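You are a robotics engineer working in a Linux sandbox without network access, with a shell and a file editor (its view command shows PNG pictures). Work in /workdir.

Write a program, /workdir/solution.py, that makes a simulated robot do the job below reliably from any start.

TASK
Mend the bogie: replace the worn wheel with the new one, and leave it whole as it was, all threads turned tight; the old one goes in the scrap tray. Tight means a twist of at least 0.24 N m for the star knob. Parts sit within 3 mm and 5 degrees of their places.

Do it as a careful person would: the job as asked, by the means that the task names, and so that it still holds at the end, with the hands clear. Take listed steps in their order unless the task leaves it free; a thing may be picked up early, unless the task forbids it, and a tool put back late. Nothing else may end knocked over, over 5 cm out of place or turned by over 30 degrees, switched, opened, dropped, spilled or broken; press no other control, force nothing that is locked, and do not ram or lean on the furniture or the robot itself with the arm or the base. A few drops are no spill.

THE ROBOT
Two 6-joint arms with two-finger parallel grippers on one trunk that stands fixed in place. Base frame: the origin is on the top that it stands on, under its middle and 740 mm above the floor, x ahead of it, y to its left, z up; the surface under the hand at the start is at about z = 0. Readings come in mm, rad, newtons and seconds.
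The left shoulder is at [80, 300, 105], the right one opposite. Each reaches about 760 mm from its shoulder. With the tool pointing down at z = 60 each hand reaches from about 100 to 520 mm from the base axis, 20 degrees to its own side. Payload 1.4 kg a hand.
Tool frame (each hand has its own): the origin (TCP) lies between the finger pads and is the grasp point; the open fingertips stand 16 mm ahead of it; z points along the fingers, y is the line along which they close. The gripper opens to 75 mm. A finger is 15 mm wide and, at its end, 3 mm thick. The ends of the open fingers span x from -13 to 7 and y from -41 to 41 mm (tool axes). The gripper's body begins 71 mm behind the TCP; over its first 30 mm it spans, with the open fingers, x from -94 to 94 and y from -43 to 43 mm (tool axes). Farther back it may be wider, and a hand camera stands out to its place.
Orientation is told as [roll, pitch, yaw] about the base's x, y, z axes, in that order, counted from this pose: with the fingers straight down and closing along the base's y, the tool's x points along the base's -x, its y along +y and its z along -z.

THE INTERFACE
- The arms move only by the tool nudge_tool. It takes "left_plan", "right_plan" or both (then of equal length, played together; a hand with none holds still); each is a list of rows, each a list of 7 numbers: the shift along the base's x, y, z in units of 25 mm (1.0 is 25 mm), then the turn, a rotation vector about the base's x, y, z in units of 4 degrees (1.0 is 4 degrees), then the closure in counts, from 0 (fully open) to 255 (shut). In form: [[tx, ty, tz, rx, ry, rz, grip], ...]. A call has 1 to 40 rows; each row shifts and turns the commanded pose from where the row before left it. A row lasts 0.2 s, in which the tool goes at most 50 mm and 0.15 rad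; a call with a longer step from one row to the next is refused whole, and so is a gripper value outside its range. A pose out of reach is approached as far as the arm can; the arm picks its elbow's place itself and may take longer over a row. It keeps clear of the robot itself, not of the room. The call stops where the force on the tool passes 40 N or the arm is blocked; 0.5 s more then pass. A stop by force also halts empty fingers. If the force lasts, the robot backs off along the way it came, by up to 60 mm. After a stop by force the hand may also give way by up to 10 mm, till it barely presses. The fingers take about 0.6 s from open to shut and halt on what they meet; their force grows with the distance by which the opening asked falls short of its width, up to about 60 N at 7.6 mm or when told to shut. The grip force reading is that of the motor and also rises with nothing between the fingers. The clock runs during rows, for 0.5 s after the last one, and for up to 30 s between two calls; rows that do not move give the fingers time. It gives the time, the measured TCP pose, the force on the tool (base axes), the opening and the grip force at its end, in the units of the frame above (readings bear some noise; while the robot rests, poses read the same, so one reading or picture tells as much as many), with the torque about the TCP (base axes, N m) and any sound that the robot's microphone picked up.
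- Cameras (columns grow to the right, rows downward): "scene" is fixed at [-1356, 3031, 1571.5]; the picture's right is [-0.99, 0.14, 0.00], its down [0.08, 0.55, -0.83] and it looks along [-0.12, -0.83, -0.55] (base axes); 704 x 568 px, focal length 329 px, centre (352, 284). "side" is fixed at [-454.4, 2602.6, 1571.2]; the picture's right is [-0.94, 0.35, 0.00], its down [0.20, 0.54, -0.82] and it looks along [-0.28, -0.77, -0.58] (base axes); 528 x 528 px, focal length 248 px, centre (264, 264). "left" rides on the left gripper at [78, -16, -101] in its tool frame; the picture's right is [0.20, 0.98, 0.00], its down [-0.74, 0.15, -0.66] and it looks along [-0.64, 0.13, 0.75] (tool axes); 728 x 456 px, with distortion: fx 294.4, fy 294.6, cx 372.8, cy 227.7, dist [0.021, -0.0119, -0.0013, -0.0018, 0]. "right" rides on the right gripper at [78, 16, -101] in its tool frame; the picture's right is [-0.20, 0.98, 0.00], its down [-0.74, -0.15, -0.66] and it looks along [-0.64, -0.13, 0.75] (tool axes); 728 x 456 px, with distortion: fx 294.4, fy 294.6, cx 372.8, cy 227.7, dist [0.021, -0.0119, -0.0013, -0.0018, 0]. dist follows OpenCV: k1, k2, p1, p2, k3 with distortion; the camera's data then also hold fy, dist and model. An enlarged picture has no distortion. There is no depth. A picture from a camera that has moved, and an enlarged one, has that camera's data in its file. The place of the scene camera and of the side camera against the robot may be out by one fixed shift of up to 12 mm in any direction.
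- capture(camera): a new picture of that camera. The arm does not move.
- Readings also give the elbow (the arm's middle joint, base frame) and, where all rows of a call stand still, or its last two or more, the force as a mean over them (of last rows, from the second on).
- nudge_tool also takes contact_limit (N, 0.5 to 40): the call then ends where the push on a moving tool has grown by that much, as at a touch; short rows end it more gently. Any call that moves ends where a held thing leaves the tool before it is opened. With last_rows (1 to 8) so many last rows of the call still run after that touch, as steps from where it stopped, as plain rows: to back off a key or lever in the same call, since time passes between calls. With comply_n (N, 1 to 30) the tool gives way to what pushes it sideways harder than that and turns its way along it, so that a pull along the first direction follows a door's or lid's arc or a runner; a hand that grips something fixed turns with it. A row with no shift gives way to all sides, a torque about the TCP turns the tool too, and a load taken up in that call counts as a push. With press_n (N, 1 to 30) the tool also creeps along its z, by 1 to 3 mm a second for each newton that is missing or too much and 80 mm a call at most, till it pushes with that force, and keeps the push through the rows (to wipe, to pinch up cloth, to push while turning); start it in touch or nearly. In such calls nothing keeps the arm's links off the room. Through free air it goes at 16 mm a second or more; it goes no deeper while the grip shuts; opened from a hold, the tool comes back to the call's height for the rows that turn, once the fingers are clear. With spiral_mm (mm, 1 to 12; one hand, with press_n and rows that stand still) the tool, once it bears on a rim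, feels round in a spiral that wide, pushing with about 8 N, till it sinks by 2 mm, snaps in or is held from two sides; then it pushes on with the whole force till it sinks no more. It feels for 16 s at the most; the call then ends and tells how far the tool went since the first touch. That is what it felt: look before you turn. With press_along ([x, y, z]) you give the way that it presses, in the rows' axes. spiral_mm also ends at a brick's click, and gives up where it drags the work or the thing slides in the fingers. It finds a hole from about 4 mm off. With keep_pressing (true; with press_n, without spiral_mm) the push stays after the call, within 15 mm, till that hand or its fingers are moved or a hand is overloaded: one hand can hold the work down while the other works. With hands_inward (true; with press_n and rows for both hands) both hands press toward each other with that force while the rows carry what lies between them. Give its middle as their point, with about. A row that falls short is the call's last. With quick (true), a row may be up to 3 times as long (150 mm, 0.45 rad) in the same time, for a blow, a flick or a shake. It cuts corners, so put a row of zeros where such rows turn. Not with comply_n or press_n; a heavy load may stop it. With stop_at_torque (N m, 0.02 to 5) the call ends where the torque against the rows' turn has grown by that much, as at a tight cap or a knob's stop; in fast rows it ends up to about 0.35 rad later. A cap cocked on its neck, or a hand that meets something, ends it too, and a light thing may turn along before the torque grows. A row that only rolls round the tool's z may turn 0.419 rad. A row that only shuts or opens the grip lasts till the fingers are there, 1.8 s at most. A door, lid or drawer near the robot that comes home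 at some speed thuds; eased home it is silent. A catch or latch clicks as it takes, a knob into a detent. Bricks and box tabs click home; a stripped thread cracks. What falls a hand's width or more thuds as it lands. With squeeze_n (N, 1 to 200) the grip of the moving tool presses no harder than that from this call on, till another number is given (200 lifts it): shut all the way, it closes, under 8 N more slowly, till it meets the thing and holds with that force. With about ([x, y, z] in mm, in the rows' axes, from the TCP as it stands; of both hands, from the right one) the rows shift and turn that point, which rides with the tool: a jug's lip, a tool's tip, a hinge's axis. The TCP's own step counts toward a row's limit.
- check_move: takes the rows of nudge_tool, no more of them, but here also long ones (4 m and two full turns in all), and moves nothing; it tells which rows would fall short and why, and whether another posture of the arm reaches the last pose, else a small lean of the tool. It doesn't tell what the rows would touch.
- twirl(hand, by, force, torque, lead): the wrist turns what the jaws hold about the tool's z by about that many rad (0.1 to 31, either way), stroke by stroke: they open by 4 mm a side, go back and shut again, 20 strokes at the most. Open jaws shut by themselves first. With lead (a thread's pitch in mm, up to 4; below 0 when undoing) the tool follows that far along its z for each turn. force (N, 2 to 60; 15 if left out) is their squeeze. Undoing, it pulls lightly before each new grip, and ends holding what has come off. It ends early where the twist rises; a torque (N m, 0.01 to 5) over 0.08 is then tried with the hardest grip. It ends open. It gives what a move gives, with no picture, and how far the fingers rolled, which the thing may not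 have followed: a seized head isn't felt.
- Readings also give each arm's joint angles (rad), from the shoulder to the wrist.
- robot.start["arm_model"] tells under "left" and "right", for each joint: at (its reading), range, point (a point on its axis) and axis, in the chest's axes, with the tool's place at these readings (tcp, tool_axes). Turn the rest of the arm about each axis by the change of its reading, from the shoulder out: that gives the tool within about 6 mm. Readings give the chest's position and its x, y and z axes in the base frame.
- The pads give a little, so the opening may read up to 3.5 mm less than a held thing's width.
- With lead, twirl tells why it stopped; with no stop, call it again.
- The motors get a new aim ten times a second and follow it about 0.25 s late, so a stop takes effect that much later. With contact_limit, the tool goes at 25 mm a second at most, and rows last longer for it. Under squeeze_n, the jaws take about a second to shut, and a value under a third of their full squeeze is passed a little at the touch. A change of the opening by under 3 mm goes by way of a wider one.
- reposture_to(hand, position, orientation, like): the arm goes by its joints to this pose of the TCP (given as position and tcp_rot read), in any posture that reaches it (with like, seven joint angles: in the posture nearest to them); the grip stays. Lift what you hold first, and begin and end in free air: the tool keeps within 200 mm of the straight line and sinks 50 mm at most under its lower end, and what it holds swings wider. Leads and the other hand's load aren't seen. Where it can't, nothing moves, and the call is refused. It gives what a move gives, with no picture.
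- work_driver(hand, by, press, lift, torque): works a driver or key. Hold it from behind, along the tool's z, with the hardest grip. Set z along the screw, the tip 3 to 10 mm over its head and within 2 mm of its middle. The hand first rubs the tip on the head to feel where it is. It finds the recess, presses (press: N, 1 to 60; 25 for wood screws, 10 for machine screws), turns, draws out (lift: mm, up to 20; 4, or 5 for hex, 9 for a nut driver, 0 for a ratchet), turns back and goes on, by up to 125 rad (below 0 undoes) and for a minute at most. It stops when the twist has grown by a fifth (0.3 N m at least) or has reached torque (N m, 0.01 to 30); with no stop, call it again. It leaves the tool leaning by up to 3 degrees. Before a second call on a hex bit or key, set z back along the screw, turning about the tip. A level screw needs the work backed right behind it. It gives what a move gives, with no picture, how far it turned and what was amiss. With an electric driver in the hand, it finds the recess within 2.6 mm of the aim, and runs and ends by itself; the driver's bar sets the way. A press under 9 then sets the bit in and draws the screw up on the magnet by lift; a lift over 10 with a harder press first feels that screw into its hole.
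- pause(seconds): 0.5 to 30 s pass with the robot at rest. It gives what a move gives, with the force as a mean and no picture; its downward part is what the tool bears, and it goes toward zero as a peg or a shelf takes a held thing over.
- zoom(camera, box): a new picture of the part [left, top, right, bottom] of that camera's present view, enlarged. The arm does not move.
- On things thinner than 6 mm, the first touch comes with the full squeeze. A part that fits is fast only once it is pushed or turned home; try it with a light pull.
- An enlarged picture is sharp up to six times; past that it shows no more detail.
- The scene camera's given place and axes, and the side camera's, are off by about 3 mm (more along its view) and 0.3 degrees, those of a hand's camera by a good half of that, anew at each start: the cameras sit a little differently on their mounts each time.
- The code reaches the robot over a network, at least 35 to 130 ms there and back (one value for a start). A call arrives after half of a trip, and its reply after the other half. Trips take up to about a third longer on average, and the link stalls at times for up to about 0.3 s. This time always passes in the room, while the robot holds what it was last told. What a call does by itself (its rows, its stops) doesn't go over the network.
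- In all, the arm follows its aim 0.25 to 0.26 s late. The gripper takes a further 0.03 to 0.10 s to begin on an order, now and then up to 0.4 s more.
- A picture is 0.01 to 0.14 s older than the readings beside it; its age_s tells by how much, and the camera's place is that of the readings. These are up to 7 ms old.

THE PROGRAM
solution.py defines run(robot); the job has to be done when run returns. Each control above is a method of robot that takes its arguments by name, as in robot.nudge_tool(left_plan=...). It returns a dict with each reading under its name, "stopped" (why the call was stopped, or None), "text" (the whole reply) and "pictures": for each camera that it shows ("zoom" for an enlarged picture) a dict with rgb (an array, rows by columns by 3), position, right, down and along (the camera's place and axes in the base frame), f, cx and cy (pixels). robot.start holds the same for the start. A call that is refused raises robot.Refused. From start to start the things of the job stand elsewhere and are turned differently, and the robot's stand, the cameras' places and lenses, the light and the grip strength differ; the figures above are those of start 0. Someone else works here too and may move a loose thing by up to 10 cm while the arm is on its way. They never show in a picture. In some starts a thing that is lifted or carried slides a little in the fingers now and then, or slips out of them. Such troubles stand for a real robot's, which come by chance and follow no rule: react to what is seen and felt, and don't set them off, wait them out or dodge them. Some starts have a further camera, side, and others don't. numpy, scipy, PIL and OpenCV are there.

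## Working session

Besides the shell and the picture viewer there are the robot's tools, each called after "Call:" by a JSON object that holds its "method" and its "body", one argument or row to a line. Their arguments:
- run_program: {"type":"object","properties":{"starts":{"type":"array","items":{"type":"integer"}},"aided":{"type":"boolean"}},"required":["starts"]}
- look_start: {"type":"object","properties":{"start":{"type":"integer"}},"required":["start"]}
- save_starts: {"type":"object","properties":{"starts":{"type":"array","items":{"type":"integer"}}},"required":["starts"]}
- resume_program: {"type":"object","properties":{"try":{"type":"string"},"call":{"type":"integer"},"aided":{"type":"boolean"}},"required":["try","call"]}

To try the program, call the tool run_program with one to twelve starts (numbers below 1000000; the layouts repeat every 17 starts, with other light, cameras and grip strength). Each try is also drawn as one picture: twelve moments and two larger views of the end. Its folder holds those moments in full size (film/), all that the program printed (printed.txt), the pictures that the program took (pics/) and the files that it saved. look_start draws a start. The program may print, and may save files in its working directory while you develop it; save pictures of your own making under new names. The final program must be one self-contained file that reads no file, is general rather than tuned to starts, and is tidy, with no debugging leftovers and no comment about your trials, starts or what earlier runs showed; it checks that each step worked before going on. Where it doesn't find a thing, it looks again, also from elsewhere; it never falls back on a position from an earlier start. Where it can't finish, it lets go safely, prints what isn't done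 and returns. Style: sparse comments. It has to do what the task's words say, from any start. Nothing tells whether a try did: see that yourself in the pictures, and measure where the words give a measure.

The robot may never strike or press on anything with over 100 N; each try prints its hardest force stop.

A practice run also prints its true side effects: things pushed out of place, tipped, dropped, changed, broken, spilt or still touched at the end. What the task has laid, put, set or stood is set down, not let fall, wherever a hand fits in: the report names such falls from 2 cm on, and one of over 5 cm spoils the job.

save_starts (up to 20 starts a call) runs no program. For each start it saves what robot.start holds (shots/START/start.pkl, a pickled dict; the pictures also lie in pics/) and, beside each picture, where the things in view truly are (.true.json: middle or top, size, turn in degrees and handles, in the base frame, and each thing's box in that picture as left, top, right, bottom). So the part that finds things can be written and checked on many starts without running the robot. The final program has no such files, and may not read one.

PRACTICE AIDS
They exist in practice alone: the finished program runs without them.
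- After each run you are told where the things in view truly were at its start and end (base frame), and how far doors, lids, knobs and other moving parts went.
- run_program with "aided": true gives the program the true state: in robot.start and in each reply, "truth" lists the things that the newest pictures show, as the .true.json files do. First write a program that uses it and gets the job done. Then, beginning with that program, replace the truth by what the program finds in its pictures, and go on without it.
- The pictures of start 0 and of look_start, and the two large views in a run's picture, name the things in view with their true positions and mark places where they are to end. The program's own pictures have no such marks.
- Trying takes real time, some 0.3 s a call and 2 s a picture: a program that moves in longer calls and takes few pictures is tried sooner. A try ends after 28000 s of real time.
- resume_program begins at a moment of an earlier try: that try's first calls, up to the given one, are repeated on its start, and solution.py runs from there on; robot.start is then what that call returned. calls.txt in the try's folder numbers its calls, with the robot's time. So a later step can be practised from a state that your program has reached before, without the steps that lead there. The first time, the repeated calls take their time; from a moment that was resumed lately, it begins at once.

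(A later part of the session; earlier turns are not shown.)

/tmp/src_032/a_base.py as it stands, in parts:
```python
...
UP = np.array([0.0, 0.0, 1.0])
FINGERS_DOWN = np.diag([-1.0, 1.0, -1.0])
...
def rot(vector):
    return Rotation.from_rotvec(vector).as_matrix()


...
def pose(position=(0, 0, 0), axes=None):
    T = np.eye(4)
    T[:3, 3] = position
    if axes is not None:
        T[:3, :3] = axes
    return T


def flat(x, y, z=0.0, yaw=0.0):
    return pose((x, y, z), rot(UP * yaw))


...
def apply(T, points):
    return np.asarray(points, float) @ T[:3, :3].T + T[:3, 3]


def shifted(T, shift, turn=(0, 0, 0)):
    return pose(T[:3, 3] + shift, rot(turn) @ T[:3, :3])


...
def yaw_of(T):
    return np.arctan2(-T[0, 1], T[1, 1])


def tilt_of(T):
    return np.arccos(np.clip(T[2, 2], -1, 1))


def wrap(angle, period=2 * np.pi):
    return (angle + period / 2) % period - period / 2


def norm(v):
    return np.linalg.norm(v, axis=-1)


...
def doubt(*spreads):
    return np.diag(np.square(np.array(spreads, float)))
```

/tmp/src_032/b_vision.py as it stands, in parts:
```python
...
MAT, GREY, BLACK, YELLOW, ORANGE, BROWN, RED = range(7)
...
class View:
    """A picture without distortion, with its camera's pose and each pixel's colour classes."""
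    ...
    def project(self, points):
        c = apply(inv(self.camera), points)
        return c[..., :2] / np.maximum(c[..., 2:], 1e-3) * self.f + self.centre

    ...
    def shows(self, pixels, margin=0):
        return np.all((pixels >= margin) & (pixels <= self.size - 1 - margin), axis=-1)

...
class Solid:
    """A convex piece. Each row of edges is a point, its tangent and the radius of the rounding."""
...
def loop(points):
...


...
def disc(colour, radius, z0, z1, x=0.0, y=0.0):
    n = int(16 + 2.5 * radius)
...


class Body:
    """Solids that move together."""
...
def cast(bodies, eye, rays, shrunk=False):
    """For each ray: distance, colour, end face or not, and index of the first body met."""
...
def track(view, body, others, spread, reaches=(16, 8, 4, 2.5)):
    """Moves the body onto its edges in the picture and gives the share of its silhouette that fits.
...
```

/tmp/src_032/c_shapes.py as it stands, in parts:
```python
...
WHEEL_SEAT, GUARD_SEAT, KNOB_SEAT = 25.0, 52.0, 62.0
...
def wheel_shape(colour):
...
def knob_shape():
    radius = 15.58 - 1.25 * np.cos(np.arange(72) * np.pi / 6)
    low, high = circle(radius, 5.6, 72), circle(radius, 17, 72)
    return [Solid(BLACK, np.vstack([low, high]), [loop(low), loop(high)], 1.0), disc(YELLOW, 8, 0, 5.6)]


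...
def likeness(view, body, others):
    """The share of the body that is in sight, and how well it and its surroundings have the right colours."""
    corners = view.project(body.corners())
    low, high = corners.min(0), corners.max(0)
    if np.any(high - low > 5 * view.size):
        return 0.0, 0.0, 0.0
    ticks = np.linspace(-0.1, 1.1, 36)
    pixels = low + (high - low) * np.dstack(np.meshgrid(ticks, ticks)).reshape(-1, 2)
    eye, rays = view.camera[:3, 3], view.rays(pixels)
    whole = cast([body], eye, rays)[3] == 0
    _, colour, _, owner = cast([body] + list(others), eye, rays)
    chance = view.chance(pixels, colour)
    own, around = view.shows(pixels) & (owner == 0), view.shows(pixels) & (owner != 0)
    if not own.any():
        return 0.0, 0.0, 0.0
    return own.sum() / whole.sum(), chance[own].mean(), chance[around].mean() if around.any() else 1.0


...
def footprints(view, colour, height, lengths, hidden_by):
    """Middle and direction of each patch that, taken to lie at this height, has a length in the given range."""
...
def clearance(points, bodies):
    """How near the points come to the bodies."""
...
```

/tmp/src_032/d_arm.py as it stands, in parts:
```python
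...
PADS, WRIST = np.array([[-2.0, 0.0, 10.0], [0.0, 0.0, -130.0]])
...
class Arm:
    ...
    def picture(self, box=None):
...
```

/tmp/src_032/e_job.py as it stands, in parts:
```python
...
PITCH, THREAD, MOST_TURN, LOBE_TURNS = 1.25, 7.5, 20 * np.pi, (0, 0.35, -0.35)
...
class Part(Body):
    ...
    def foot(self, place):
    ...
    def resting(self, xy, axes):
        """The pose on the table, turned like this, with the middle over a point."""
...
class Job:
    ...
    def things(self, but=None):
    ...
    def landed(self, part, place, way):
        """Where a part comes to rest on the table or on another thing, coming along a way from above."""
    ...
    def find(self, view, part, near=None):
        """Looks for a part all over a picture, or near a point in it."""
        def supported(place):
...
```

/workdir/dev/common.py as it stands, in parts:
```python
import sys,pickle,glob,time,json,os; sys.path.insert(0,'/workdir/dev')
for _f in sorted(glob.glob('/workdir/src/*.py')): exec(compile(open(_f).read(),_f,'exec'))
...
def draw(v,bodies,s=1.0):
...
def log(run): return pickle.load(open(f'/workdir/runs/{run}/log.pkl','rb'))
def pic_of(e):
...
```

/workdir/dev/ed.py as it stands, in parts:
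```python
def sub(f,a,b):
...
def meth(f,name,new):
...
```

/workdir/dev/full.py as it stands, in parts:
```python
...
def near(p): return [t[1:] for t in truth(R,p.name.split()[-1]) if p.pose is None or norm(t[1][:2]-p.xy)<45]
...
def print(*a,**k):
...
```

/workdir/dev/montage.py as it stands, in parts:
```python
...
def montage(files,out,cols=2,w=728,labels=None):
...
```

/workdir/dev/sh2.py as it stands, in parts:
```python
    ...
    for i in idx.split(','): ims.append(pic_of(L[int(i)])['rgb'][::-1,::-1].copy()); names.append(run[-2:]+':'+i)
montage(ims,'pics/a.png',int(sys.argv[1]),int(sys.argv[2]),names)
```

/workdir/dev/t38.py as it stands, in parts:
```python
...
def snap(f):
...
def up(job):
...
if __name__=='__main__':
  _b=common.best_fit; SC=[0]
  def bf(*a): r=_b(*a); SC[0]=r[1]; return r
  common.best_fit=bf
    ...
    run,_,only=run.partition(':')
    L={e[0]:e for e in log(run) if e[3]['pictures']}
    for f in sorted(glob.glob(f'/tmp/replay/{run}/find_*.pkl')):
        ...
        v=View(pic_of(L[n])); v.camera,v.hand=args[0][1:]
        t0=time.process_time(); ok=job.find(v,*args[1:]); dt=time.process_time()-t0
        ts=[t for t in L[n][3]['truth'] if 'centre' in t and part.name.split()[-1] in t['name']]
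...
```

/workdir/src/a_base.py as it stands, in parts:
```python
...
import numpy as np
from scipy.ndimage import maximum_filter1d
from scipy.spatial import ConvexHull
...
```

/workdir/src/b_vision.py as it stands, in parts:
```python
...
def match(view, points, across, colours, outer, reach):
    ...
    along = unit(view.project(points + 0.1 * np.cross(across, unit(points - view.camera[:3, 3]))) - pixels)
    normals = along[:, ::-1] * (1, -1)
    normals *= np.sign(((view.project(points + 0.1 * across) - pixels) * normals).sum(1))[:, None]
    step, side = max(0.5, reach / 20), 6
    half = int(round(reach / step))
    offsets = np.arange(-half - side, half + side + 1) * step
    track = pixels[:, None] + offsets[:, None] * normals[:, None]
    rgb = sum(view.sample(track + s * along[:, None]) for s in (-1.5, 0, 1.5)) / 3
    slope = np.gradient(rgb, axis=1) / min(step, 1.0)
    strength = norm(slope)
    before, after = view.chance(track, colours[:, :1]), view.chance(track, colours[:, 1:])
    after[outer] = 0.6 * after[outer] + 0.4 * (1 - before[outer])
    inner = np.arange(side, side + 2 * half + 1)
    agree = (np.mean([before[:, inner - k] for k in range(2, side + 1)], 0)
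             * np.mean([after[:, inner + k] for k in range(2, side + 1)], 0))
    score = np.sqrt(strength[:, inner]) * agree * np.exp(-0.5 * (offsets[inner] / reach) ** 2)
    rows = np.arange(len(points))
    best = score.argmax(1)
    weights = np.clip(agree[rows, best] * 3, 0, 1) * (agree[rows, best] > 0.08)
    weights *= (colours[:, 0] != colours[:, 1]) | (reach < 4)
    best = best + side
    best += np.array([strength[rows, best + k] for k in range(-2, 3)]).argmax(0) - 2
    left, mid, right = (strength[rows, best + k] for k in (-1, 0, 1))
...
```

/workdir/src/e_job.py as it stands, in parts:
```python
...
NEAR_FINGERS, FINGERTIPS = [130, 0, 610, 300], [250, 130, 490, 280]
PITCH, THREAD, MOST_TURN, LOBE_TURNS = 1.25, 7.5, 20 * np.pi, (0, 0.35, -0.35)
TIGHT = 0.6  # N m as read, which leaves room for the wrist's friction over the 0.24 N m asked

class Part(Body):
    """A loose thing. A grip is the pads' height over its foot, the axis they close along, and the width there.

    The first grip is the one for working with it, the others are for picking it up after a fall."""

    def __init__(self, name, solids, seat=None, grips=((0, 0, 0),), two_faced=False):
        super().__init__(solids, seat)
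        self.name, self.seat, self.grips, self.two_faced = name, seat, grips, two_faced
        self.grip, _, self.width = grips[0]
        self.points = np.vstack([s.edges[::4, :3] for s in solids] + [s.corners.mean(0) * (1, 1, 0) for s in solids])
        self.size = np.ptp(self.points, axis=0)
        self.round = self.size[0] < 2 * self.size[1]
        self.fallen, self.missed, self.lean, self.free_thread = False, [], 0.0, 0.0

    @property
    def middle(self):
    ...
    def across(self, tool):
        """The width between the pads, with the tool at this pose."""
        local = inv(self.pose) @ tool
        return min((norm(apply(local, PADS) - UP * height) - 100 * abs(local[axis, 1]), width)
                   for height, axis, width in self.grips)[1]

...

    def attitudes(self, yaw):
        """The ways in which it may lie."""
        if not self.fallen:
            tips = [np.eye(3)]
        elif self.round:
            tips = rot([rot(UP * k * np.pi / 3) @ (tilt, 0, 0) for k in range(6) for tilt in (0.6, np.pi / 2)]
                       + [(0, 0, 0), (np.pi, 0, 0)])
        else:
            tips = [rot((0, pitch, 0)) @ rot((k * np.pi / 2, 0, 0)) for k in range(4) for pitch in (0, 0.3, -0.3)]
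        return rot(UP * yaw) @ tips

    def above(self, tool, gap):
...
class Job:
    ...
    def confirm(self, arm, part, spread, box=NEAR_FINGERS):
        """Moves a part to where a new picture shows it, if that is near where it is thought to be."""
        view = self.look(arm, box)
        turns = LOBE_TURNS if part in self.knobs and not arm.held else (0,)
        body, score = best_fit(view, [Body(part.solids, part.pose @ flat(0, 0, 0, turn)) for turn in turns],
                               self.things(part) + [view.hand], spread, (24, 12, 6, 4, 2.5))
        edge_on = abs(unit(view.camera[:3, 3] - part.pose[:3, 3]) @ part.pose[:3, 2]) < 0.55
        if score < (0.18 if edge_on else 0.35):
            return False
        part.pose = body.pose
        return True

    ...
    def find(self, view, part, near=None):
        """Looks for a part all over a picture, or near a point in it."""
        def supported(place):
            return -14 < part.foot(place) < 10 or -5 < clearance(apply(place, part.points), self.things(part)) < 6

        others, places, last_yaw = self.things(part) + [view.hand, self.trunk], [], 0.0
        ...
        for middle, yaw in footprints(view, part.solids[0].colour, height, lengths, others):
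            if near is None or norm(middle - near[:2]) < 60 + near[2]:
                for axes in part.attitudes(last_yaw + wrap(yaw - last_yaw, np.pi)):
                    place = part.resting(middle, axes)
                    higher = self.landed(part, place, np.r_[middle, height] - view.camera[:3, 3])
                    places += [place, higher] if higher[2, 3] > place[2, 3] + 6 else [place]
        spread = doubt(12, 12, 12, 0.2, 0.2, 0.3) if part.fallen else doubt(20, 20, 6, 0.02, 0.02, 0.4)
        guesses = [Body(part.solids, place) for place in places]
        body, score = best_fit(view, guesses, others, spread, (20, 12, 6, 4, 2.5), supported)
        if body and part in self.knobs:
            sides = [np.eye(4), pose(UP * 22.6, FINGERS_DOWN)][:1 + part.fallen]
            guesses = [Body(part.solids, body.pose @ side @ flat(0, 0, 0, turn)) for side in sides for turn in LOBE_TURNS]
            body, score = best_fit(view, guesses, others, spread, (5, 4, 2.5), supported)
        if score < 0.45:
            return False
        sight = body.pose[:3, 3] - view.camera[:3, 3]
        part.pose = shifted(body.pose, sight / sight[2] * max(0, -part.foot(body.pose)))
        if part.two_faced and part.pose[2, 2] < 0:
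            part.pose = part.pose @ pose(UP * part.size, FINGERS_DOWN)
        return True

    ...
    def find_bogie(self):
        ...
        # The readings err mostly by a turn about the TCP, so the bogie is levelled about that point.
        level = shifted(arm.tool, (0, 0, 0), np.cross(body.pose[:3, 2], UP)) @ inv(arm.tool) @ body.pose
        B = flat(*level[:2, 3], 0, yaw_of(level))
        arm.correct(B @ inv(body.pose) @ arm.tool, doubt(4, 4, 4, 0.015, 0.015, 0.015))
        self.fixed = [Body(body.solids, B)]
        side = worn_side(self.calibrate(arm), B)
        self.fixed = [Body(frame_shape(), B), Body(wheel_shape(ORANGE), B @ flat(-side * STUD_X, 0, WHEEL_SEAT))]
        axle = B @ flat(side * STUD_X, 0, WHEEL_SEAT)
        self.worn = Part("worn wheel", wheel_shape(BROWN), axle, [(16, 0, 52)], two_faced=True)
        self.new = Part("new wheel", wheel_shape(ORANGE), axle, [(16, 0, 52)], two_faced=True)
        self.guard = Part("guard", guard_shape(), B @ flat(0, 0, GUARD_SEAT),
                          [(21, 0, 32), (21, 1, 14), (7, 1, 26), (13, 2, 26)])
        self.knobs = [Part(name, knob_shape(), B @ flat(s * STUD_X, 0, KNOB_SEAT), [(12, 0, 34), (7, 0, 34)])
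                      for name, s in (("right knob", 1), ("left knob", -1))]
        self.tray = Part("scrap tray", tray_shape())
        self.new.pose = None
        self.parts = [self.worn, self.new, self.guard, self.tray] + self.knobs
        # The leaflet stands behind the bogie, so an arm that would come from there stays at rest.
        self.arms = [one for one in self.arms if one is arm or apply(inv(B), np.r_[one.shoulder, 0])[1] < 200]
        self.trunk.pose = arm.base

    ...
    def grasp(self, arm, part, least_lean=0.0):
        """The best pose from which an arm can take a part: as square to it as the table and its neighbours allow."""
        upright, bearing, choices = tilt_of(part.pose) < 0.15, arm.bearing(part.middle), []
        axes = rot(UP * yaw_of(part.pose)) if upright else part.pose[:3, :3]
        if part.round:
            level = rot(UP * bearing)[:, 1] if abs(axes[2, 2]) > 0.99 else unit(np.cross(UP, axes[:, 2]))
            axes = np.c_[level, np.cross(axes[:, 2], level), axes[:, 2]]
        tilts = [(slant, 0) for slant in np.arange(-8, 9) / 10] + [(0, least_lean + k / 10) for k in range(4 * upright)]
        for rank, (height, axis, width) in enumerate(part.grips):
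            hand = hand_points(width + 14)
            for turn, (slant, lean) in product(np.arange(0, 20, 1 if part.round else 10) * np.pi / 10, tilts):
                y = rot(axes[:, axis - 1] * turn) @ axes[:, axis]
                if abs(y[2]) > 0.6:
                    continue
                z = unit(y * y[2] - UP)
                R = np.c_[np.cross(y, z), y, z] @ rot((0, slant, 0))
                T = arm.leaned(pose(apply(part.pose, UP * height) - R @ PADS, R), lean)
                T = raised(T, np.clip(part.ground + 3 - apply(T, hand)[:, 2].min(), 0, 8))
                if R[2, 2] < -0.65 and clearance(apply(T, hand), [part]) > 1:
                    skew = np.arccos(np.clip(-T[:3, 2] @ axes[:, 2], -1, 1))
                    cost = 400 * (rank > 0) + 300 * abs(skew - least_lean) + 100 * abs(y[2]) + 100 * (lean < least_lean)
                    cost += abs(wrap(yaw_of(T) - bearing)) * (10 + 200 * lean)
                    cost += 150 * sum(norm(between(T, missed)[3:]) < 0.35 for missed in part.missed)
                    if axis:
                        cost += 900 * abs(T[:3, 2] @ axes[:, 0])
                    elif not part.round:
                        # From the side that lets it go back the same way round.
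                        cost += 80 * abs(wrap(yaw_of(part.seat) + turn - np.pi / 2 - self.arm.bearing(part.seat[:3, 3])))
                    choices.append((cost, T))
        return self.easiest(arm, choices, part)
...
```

```bash
cd /workdir; export OMP_NUM_THREADS=1; python3 /tmp/e.py; cat > /tmp/e.py <<'EOF'
import sys; sys.path.insert(0,'/workdir/dev')
from ed import *
meth(S,'best_fit','''
def best_fit(view, guesses, others, spread, reaches, likely=lambda place: 1.0):
    """The guess that fits the picture best once it is tracked, and its score."""
    best, best_score = None, 0.0
    for body in guesses:
        if likeness(view, body, others)[2] < 0.25:
            continue
        share = track(view, body, others, spread, reaches)
        seen, colours, around = likeness(view, body, others)
        score = share * colours * min(1.0, seen / 0.8) * min(1.0, around / 0.5) * likely(body.pose)
        if score > best_score:
            best, best_score = body, score
    return best, best_score
''')
meth(J,'attitudes','''
    def attitudes(self, yaw):
        """The ways in which it may lie."""
        tips = [rot(UP * turn) for turn in self.lobe_turns]
        if self.fallen and self.round:
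            tips += [FINGERS_DOWN @ tip for tip in tips]
            tips += [rot(rot(UP * k * np.pi / 3) @ (tilt, 0, 0)) for k in range(6) for tilt in (0.6, np.pi / 2)]
        elif self.fallen:
            tips = [rot((0, pitch, 0)) @ rot((k * np.pi / 2, 0, 0)) for k in range(4) for pitch in (0, 0.3, -0.3)]
        return rot(UP * yaw) @ tips
''')
sub(J,"        self.fallen, self.missed,","        self.lobe_turns = (0, 0.35, -0.35) if solids[0].colour == BLACK else (0,)\n        self.fallen, self.missed,")
sub(J,"PITCH, THREAD, MOST_TURN, LOBE_TURNS = 1.25, 7.5, 20 * np.pi, (0, 0.35, -0.35)","PITCH, THREAD, MOST_TURN = 1.25, 7.5, 20 * np.pi")
sub(J,"turns = LOBE_TURNS if part in self.knobs and not arm.held else (0,)","turns = (0,) if arm.held else part.lobe_turns")
sub(J,'''        def supported(place):
            return -14 < part.foot(place) < 10 or -5 < clearance(apply(place, part.points), self.things(part)) < 6
''','''        def likely(place):
            leaning = -5 < clearance(apply(place, part.points), self.things(part)) < 6
            steady = abs(wrap(tilt_of(place), np.pi / 2)) < (0.25 if part.round else 0.45)
            gap = min(part.foot(place), 0 if leaning else np.inf)
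            return (1 if steady else 0.85 if leaning else 0.4) / (1 + (gap / 18) ** 4)
''')
sub(J,"(20, 12, 6, 4, 2.5), supported)","(20, 12, 6, 4, 2.5), likely)")
sub(J,"(5, 4, 2.5), supported)","(5, 4, 2.5), likely)")
sub(J,'''            guesses = [Body(part.solids, body.pose @ side @ flat(0, 0, 0, turn)) for side in sides for turn in LOBE_TURNS]
''','''            guesses = [Body(part.solids, body.pose @ side @ flat(0, 0, 0, turn))
                       for side, turn in product(sides, part.lobe_turns)]
''')
sub(J,'''

class Part(Body):
    """A loose thing. A grip is the pads' height over its foot, the axis they close along, and the width there.

    The first grip is the one for working with it, the others are for picking it up after a fall."""

    def __init__(self, name, solids, seat=None, grips=((0, 0, 0),), two_faced=False):''','''
# A grip is the pads' x and z on the part, the axis that they close along, and the width there.
# The first one is for working with the part, the others are for picking it up after a fall.
WHEEL_GRIPS = [(0, 16, 0, 52), (0, 13, 2, 26)]
KNOB_GRIPS = [(0, 12, 0, 34), (0, 7, 0, 34), (0, 8.5, 2, 17)]
GUARD_GRIPS = ([(0, 21, 0, 32), (0, 21, 1, 14), (0, 7, 1, 26), (0, 13, 2, 26)]
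               + [(x, 5, axis, width) for x in (-32, 32, -58, 58) for axis, width in ((1, 26), (2, 10))])


class Part(Body):
    """A loose thing."""

    def __init__(self, name, solids, seat=None, grips=((0, 0, 0, 0),), two_faced=False):''')
sub(J,"        self.grip, _, self.width = grips[0]","        _, self.grip, _, self.width = grips[0]")
sub(J,'''        return min((norm(apply(local, PADS) - UP * height) - 100 * abs(local[axis, 1]), width)
                   for height, axis, width in self.grips)[1]''','''        return min((norm(apply(local, PADS) - (x, 0, z)) - 100 * abs(local[axis, 1]), width)
                   for x, z, axis, width in self.grips)[1]''')
sub(J,"wheel_shape(BROWN), axle, [(16, 0, 52)],","wheel_shape(BROWN), axle, WHEEL_GRIPS,")
sub(J,"wheel_shape(ORANGE), axle, [(16, 0, 52)],","wheel_shape(ORANGE), axle, WHEEL_GRIPS,")
sub(J,'''B @ flat(0, 0, GUARD_SEAT),
                          [(21, 0, 32), (21, 1, 14), (7, 1, 26), (13, 2, 26)])''',"B @ flat(0, 0, GUARD_SEAT), GUARD_GRIPS)")
sub(J,"KNOB_SEAT), [(12, 0, 34), (7, 0, 34)])","KNOB_SEAT), KNOB_GRIPS)")
sub(J,"for rank, (height, axis, width) in enumerate(part.grips):","for rank, (aside, height, axis, width) in enumerate(part.grips):")
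sub(J,"pose(apply(part.pose, UP * height) - R @ PADS, R)","pose(apply(part.pose, (aside, 0, height)) - R @ PADS, R)")
sub(J,"cost += abs(wrap(yaw_of(T) - bearing)) * (10 + 200 * lean)","cost += abs(wrap(yaw_of(T) - bearing)) * (10 + 200 * lean) + 6 * abs(aside)")
EOF
python3 /tmp/e.py; (python3 dev/t38.py 032_start{55,59,62,70} > /tmp/a.txt 2>&1 &  python3 dev/t38.py 032_start{61,64,65} >/tmp/b.txt 2>&1; wait); cat /tmp/a.txt /tmp/b.txt
```

```text
59 251 guard  WRONG 0.71 [336. 171.  13.] 173 ([334.0, 165.0, 13.0], 0) 0.5
59 252 guard  WRONG 0.67 [337. 172.  13.] 173 ([334.0, 165.0, 13.0], 0) 0.5
59 253 guard  WRONG 0.64 [334. 170.  13.] 173 ([334.0, 165.0, 13.0], 0) 0.5
62 133 new wheel  miss 0.34 [150. 166.  13.] 0 ([97.0, 87.0, 13.0], 0) 0.5
62 137 new wheel  miss 0.11 [150. 166.  13.] 0 ([310.0, 530.0, 17.0], 0) 0.3
62 236 left knob fallen miss 0.44 [304. 375.  17.] 0 ([292.0, 378.0, 17.0], 90) 2.3
62 260 left knob fallen miss 0.45 [273. 401.  15.] 0 ([260.0, 397.0, 9.0], 0) 2.2
62 292 left knob fallen miss 0.0 [318. 293.  73.] 0 ([27.0, 54.0, 16.0], 90) 0.4
62 379 right knob fallen FALSE 0.54 [305. 114.  28.] 92 None 4.1
62 381 right knob fallen miss 0.32 [221. 124.  10.] 0 ([27.0, 54.0, 16.0], 90) 4.6
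62 383 right knob fallen FALSE 0.56 [304. 126.  23.] 31 ([27.0, 54.0, 16.0], 90) 4.7
62 391 right knob fallen miss 0.0 [221. 124.  10.] 0 ([27.0, 54.0, 16.0], 90) 1.1
62 393 right knob fallen miss 0.1 [221. 124.  10.] 0 ([27.0, 54.0, 16.0], 90) 2.3
62 401 right knob fallen FALSE 0.52 [328. 244.  66.] 56 None 10.1
62 407 right knob fallen miss 0.0 [221. 124.  10.] 0 ([27.0, 54.0, 16.0], 90) 0.5
62 415 right knob fallen miss 0.3 [221. 124.  10.] 0 ([27.0, 54.0, 16.0], 90) 5.5
62 417 right knob fallen miss 0.18 [221. 124.  10.] 0 ([27.0, 54.0, 16.0], 90) 3.7
70 130 worn wheel fallen FALSE 0.74 [684.  85.  17.] 1 None 2.0
70 136 worn wheel fallen FALSE 0.58 [687.  87.  14.] 1 None 2.0
70 152 worn wheel fallen FALSE 0.79 [683.  88.  16.] 1 None 1.9
70 155 worn wheel fallen FALSE 0.79 [684.  89.  16.] 0 None 1.6
70 158 worn wheel fallen FALSE 0.6 [686.  87.  16.] 2 None 3.6
70 161 worn wheel fallen FALSE 0.77 [683.  90.  17.] 1 None 1.9
70 162 worn wheel fallen FALSE 0.74 [683.  90.  17.] 1 None 3.7
70 168 worn wheel fallen FALSE 0.58 [683.  88.  15.] 1 None 1.9
70 184 worn wheel fallen FALSE 0.79 [684.  88.  15.] 1 None 1.9
70 187 worn wheel fallen FALSE 0.86 [684.  88.  16.] 1 None 1.7
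70 190 worn wheel fallen FALSE 0.6 [680.  87.  20.] 2 None 3.5
70 193 worn wheel fallen FALSE 0.76 [683.  89.  17.] 1 None 1.9
Counter({'none': 61, 'good': 40, 'FALSE': 15, 'miss': 11, 'WRONG': 3})
61 112 worn wheel fallen miss 0.13 [261. 279.  41.] 0 ([191.0, 345.0, 26.0], 90) 4.0
64 263 left knob fallen miss 0.05 [221. 154.  13.] 0 ([59.0, 189.0, 18.0], 98) 3.4
64 268 left knob fallen miss 0.37 [ 63. 179.  20.] 0 ([59.0, 189.0, 18.0], 98) 2.5
64 271 left knob fallen miss 0.25 [ 63. 179.  20.] 0 ([59.0, 189.0, 18.0], 98) 0.5
64 274 left knob fallen WRONG 0.5 [ 61. 180.   9.] 2 ([59.0, 189.0, 18.0], 98) 2.3
64 277 left knob  WRONG 0.54 [ 61. 179.   9.] 0 ([59.0, 189.0, 18.0], 98) 1.1
64 279 left knob  WRONG 0.51 [ 61. 179.   9.] 0 ([59.0, 189.0, 18.0], 98) 1.1
64 281 left knob  WRONG 0.51 [ 61. 179.   9.] 0 ([59.0, 189.0, 18.0], 98) 1.2
64 283 left knob  WRONG 0.48 [ 61. 179.   9.] 0 ([59.0, 189.0, 18.0], 98) 1.2
65 64 right knob fallen WRONG 0.53 [249. 220.  10.] 12 ([249.0, 216.0, 9.0], 180) 6.1
65 67 right knob fallen miss 0.33 [245. 221.  11.] 0 ([249.0, 216.0, 9.0], 180) 2.4
65 78 right knob fallen miss 0.28 [249. 220.   9.] 0 ([249.0, 216.0, 9.0], 180) 2.4
65 125 right knob fallen miss 0.32 [233. 248.  12.] 0 ([234.0, 243.0, 9.0], 180) 2.4
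65 146 right knob fallen miss 0.31 [229. 231.  21.] 0 ([243.0, 250.0, 9.0], 180) 5.8
65 193 right knob fallen miss 0.39 [230. 241.  22.] 0 ([221.0, 231.0, 9.0], 0) 9.5
65 205 right knob fallen miss 0.35 [282. 248.  63.] 0 ([221.0, 231.0, 9.0], 0) 2.3
65 208 right knob fallen miss 0.18 [282. 248.  63.] 0 ([221.0, 231.0, 9.0], 0) 5.0
65 222 right knob fallen miss 0.36 [220. 236.  12.] 0 ([221.0, 231.0, 9.0], 0) 2.4
65 225 right knob fallen miss 0.29 [220. 236.  12.] 0 ([221.0, 231.0, 9.0], 0) 2.4
65 246 right knob fallen miss 0.39 [218. 236.   9.] 0 ([218.0, 231.0, 9.0], 0) 2.4
65 280 left knob fallen miss 0.31 [280. 375.   9.] 0 ([255.0, 397.0, 9.0], 180) 11.9
65 295 left knob fallen WRONG 0.55 [260. 401.  10.] 13 ([255.0, 397.0, 9.0], 180) 2.2
65 315 left knob fallen WRONG 0.53 [233. 386.  10.] 11 ([228.0, 380.0, 9.0], 180) 2.2
Counter({'good': 42, 'none': 38, 'miss': 15, 'WRONG': 8})
```

```bash
cd /workdir; export OMP_NUM_THREADS=1; cat > dev/t39.py <<'EOF'
# crops with overlay + classes of find on snapshots
from t38 import *
PAL=np.array([(0,160,0),(200,200,200),(0,0,90),(255,255,0),(255,128,0),(120,70,20),(255,0,0)],float)
_b=common.best_fit; SC=[0,0]
def bf(*a): r=_b(*a); SC[:]=r; return r
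common.best_fit=bf
ims=[];names=[]
for a in sys.argv[1:]:
    run,idx=a.split(':'); L={e[0]:e for e in log(run) if e[3]['pictures']}
    for n in map(int,idx.split(',')):
        job,args,truth=snap(glob.glob(f'/tmp/replay/{run}/find_{n:03}_*')[0]); up(job); part=args[1]
        v=View(pic_of(L[n])); v.camera,v.hand=args[0][1:]; job.find(v,*args[1:]); b=SC[0]
        c=v.project(apply(b.pose,UP*9)); r=int(max(30,v.f*32/norm(b.pose[:3,3]-v.camera[:3,3])))
        others=job.things(part)+[v.hand,job.trunk]
        print(n,round(SC[1],2),np.round(likeness(v,b,others),2),round(np.degrees(tilt_of(b.pose))),round(part.foot(b.pose),1))
        s=300/(2*r); im=draw(v,[b],s)[::-1,::-1]; raw=cv2.resize(v.rgb.clip(0,255).astype('u1'),None,fx=s,fy=s,interpolation=cv2.INTER_CUBIC)
        cl=cv2.resize(np.einsum('kij,kc->ijc',v.classes,PAL).clip(0,255).astype('u1'),None,fx=s,fy=s)
        for x in (raw,im,cl): ims.append(cv2.getRectSubPix(np.ascontiguousarray(x),(300,300),tuple(c*s))[::-1,::-1].copy()); names.append(str(n))
montage(ims,'pics/a.png',6,250,names)
EOF
python3 dev/t39.py 032_start65:64,67,78,125,222,225,246,295 032_start62:236,260,379,401
```

```text
64 0.53 [1.  0.6 0.9] 12 -10.0
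67 0.33 [1.   0.71 0.95] 166 3.4
78 0.28 [1.   0.7  0.96] 169 3.3
125 0.32 [1.   0.54 0.94] 14 -6.4
222 0.36 [1.   0.79 0.97] 1 2.6
225 0.29 [1.   0.87 0.94] 16 -5.9
246 0.39 [1.   0.76 0.93] 1 2.8
295 0.55 [1.   0.63 0.94] 13 -10.1
236 0.44 [1.   0.79 0.91] 90 -1.3
260 0.45 [1.   0.79 0.93] 0 4.6
379 0.54 [0.95 0.75 0.84] 92 12.0
401 0.52 [0.82 0.62 0.96] 56 51.5
```

View /workdir/pics/a.png

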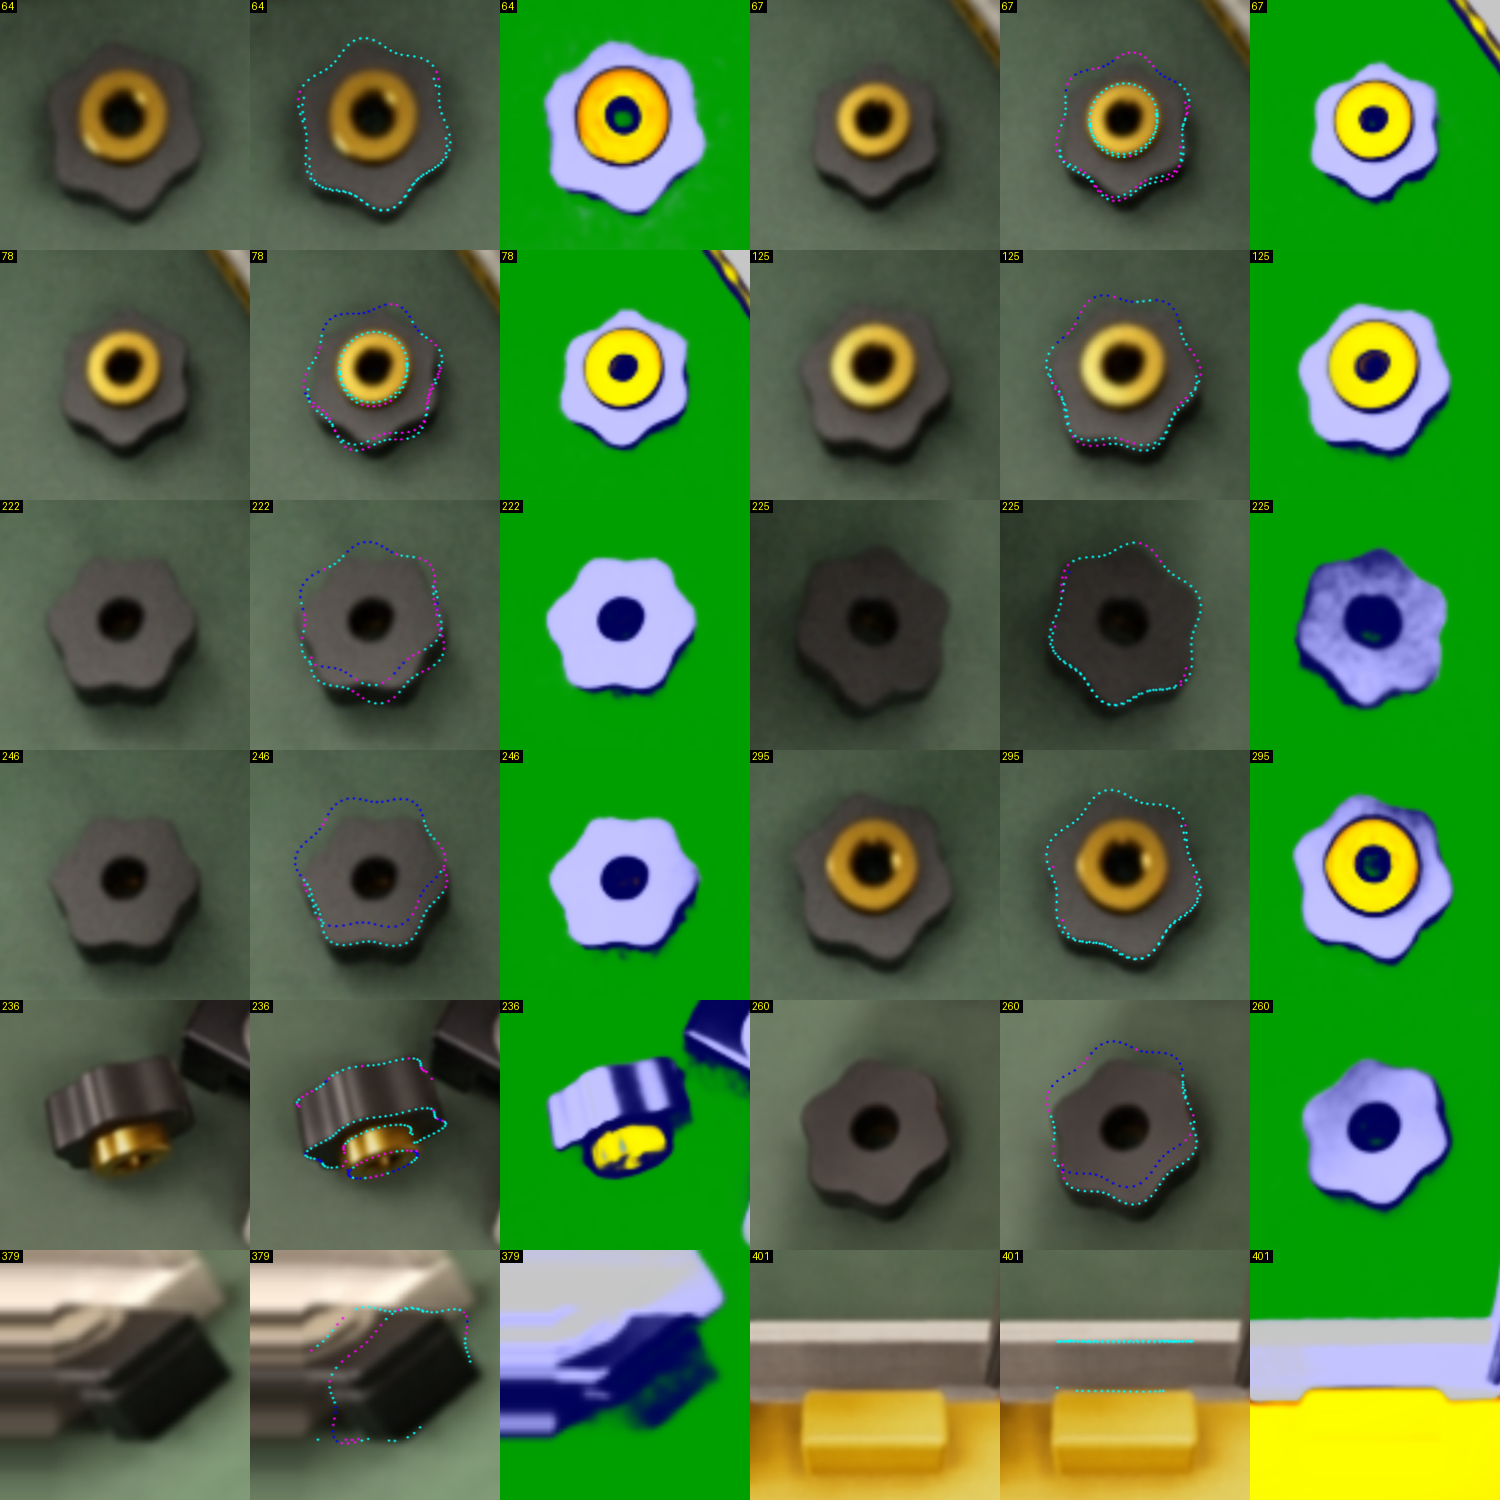

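```bash
cd /workdir; export OMP_NUM_THREADS=1; cat > /tmp/e.py <<'EOF'
import sys; sys.path.insert(0,'/workdir/dev')
from ed import *
sub(V,'''    slope = np.gradient(rgb, axis=1) / min(step, 1.0)
    strength = norm(slope)
    before, after = view.chance(track, colours[:, :1]), view.chance(track, colours[:, 1:])
''','''    before, after = view.chance(track, colours[:, :1]), view.chance(track, colours[:, 1:])
    # Where a sheen makes both sides equally bright, the change of colour alone marks the edge.
    strength = np.maximum(norm(np.gradient(rgb, axis=1)), -22 * gaussian_filter1d(before, 0.8 / step, order=1))
    strength /= min(step, 1.0)
''')
sub(A,"import maximum_filter1d","import gaussian_filter1d, maximum_filter1d")
sub(S,'''    whole = cast([body], eye, rays)[3] == 0
    _, colour, _, owner = cast([body] + list(others), eye, rays)
    chance = view.chance(pixels, colour)
    own, around = view.shows(pixels) & (owner == 0), view.shows(pixels) & (owner != 0)
    if not own.any():
        return 0.0, 0.0, 0.0
    return own.sum() / whole.sum(), chance[own].mean(), chance[around].mean() if around.any() else 1.0
''','''    (depth, colour, _, _), (depth_without, colour_without, _, _) = cast([body], eye, rays), cast(others, eye, rays)
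    own, around = view.shows(pixels) & (depth < depth_without), view.shows(pixels) & (depth >= depth_without)
    if not own.any():
        return 0.0, 0.0, 0.0
    without = view.chance(pixels, colour_without)
    telling = view.chance(pixels, colour) * (1 - 0.5 * without)
    return own.sum() / np.isfinite(depth).sum(), telling[own].mean(), without[around].mean() if around.any() else 1.0
''')
sub(S,'''    return [Solid(BLACK, np.vstack([low, high]), [loop(low), loop(high)], 1.0), disc(YELLOW, 8, 0, 5.6)]''',
'''    return [Solid(BLACK, np.vstack([low, high]), [loop(low), loop(high)], 1.0), disc(YELLOW, 8, 0, 5.6),
            disc(BLACK, 4.2, 0.5, -0.05)]''')
EOF
python3 /tmp/e.py; python3 dev/t39.py 032_start65:64,67,78,125,222,225,246,295 032_start62:236,260,379,401
```

```text
64 0.5 [1.   0.69 0.93] 168 2.5
67 0.69 [1.   0.75 0.97] 180 1.9
78 0.29 [1.   0.69 0.95] 169 4.4
125 0.32 [1.   0.7  0.96] 168 4.1
222 0.56 [1.   0.87 0.96] 11 -8.5
225 0.72 [1.   0.83 0.99] 2 0.5
246 0.66 [1.   0.87 0.92] 77 -4.3
295 0.52 [1.   0.62 0.94] 13 -10.3
236 0.43 [1.   0.77 0.91] 89 3.1
260 0.29 [1.   0.91 0.9 ] 18 -8.0
379 0.31 [0.95 0.45 0.81] 89 11.5
401 0.28 [0.81 0.32 0.96] 56 51.4
```

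View /workdir/pics/a.png

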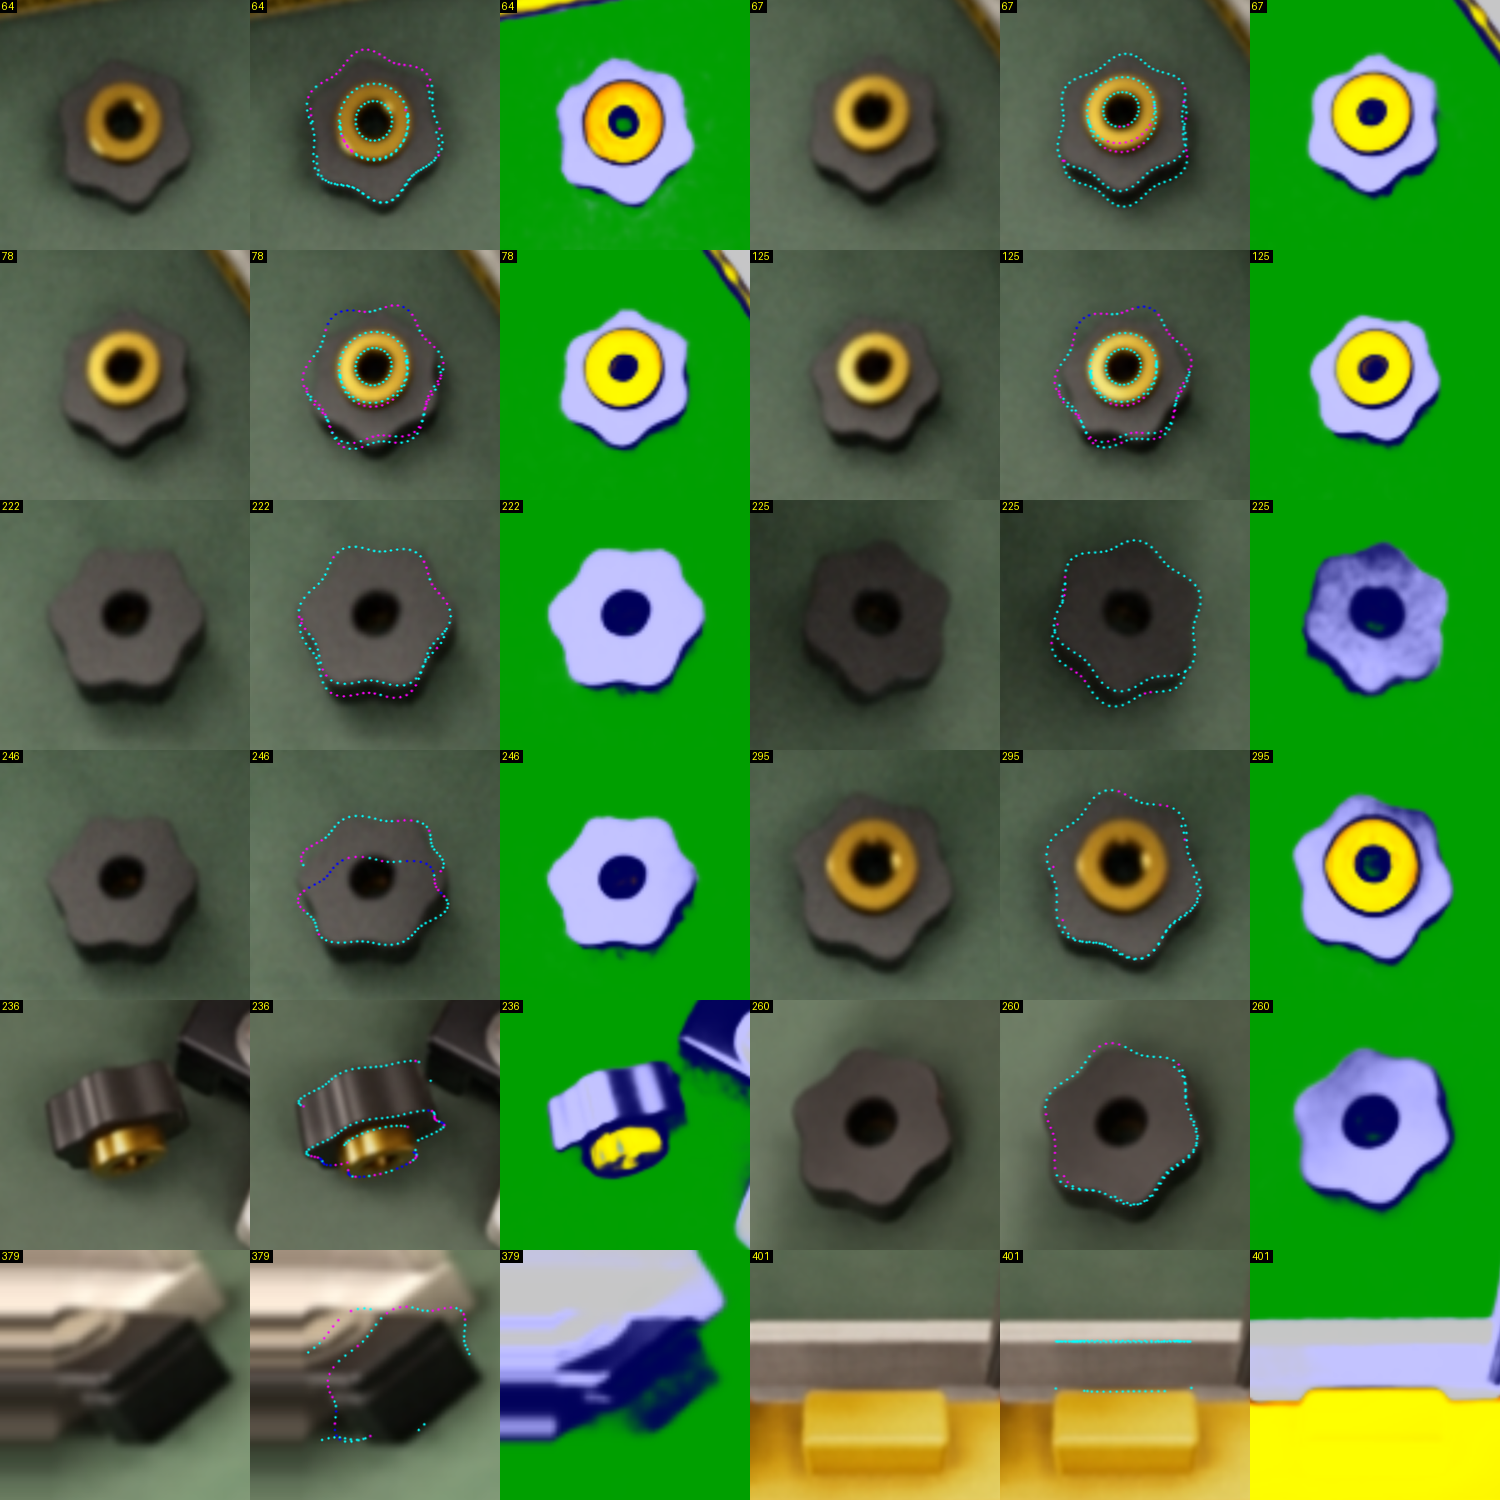

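```bash
cd /workdir; export OMP_NUM_THREADS=1; cat > /tmp/e.py <<'EOF'
import sys; sys.path.insert(0,'/workdir/dev')
from ed import *
meth(J,'find','''
    def guesses(self, view, part, near, others):
        """Poses for a part: where it was, on its stud, and on each patch of its colour in a picture."""
        places, last_yaw = [], 0.0
        if part.pose is not None and part.seat is not None:
            last_yaw = yaw_of(part.pose)
            places = [part.pose, flat(*part.seat[:3, 3] + UP * THREAD * (part in self.knobs), last_yaw)]
        height, lengths = 0.6 * part.size[2], (0.5 * part.size[0], 2.4 * part.size[0])
        for middle, yaw in footprints(view, part.solids[0].colour, height, lengths, others):
            if near is None or norm(middle - near[:2]) < 60 + near[2]:
                for axes in part.attitudes(last_yaw + wrap(yaw - last_yaw, np.pi)):
                    place = part.resting(middle, axes)
                    higher = self.landed(part, place, np.r_[middle, height] - view.camera[:3, 3])
                    places += [place, higher] if higher[2, 3] > place[2, 3] + 6 else [place]
        return places

    def find(self, view, part, near=None):
        """Looks for a part all over a picture, or near a point in it: lying flat, and failing that, tipped up."""
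        def likely(place):
            leaning = -5 < clearance(apply(place, part.points), self.things(part)) < 6
            steady = abs(wrap(tilt_of(place), np.pi / 2)) < (0.2 if part.round else 0.45)
            gap = min(part.foot(place), 0 if leaning else np.inf)
            return (1 if steady else 0.85 if leaning else 0.4) / (1 + (gap / 18) ** 4)

        others, best, best_score = self.things(part) + [view.hand, self.trunk], None, 0.45
        places = self.guesses(view, part, near, others)
        for tipped, spread in enumerate((doubt(20, 20, 6, 0.02, 0.02, 0.4), doubt(12, 12, 12, 0.2, 0.2, 0.3))):
            guesses = [Body(part.solids, place) for place in places if (abs(place[2, 2]) < 0.99) == tipped]
            body, score = best_fit(view, guesses, others, spread, (20, 12, 6, 4, 2.5), likely)
            if body and part in self.knobs:
                guesses = [Body(part.solids, body.pose @ flat(0, 0, 0, turn)) for turn in part.lobe_turns]
                body, score = best_fit(view, guesses, others, spread, (5, 4, 2.5), likely)
            if score > best_score:
                best, best_score = body, score + 0.08
            if best_score > 0.75:
                break
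        if best:
            sight = best.pose[:3, 3] - view.camera[:3, 3]
            part.pose = shifted(best.pose, sight / sight[2] * max(0, -part.foot(best.pose)))
            if part.two_faced and part.pose[2, 2] < 0:
                part.pose = part.pose @ pose(UP * part.size, FINGERS_DOWN)
        return best is not None
''')
sub(V,"         ([YELLOW], (0.20,","         ([BLACK, MAT], (-0.22, -0.18, -1.35), (0.09, 0.09, 0.28)),\n         ([YELLOW], (0.20,")
EOF
python3 /tmp/e.py; sed -i 's/def bf(\*a): r=_b(\*a); SC\[:\]=r; return r/ALL=[]\ndef bf(*a): r=_b(*a); ALL.append(r); return r/; s/job.find(v,\*args\[1:\]); b=SC\[0\]/ALL.clear(); ok=job.find(v,*args[1:]); print([round(r[1],2) for r in ALL]); SC[:]=max([r for r in ALL if r[0]],key=lambda r:-norm(between(r[0].pose,part.pose)[3:]) if ok else r[1]); b=SC[0]/' dev/t39.py;  sed -i 's/SC\[0\]=r\[1\]/SC[0]=max(SC[0],r[1])/; s/t0=time.process_time(); ok/SC[0]=0; t0=time.process_time(); ok/' dev/t38.py; python3 dev/t39.py 032_start65:64,67,78,125,222,225,246,295 032_start62:236,260 032_start64:268,274
```

```text
[np.float64(0.68), np.float64(0.66), np.float64(0.24), np.float64(0.27)]
64 0.66 [1.   0.7  0.95] 180 3.8
[np.float64(0.69), np.float64(0.69)]
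67 0.69 [1.   0.75 0.98] 180 2.1
[np.float64(0.71), np.float64(0.71)]
78 0.71 [1.   0.75 0.98] 180 2.4
[np.float64(0.65), np.float64(0.66), np.float64(0.25), np.float64(0.28)]
125 0.66 [1.   0.74 0.99] 180 2.3
[np.float64(0.74), np.float64(0.74)]
222 0.74 [1.   0.82 0.98] 0 0.4
[np.float64(0.76), np.float64(0.78)]
225 0.78 [1.   0.81 0.99] 0 1.0
[np.float64(0.75), np.float64(0.78)]
246 0.78 [1.   0.81 0.99] 2 0.9
[np.float64(0.71), np.float64(0.69)]
295 0.69 [1.   0.77 0.99] 179 2.3
[np.float64(0.18), np.float64(0.2), np.float64(0.54), np.float64(0.53)]
236 0.53 [1.   0.78 0.97] 90 2.8
[np.float64(0.83), np.float64(0.81)]
260 0.81 [1.   0.85 0.97] 0 1.2
[np.float64(0.25), np.float64(0.23), np.float64(0.29), np.float64(0.31)]
268 0.31 [1.   0.65 0.91] 89 14.1
[np.float64(0.38), np.float64(0.33), np.float64(0.37), np.float64(0.41)]
274 0.41 [1.   0.62 0.81] 86 5.5
```

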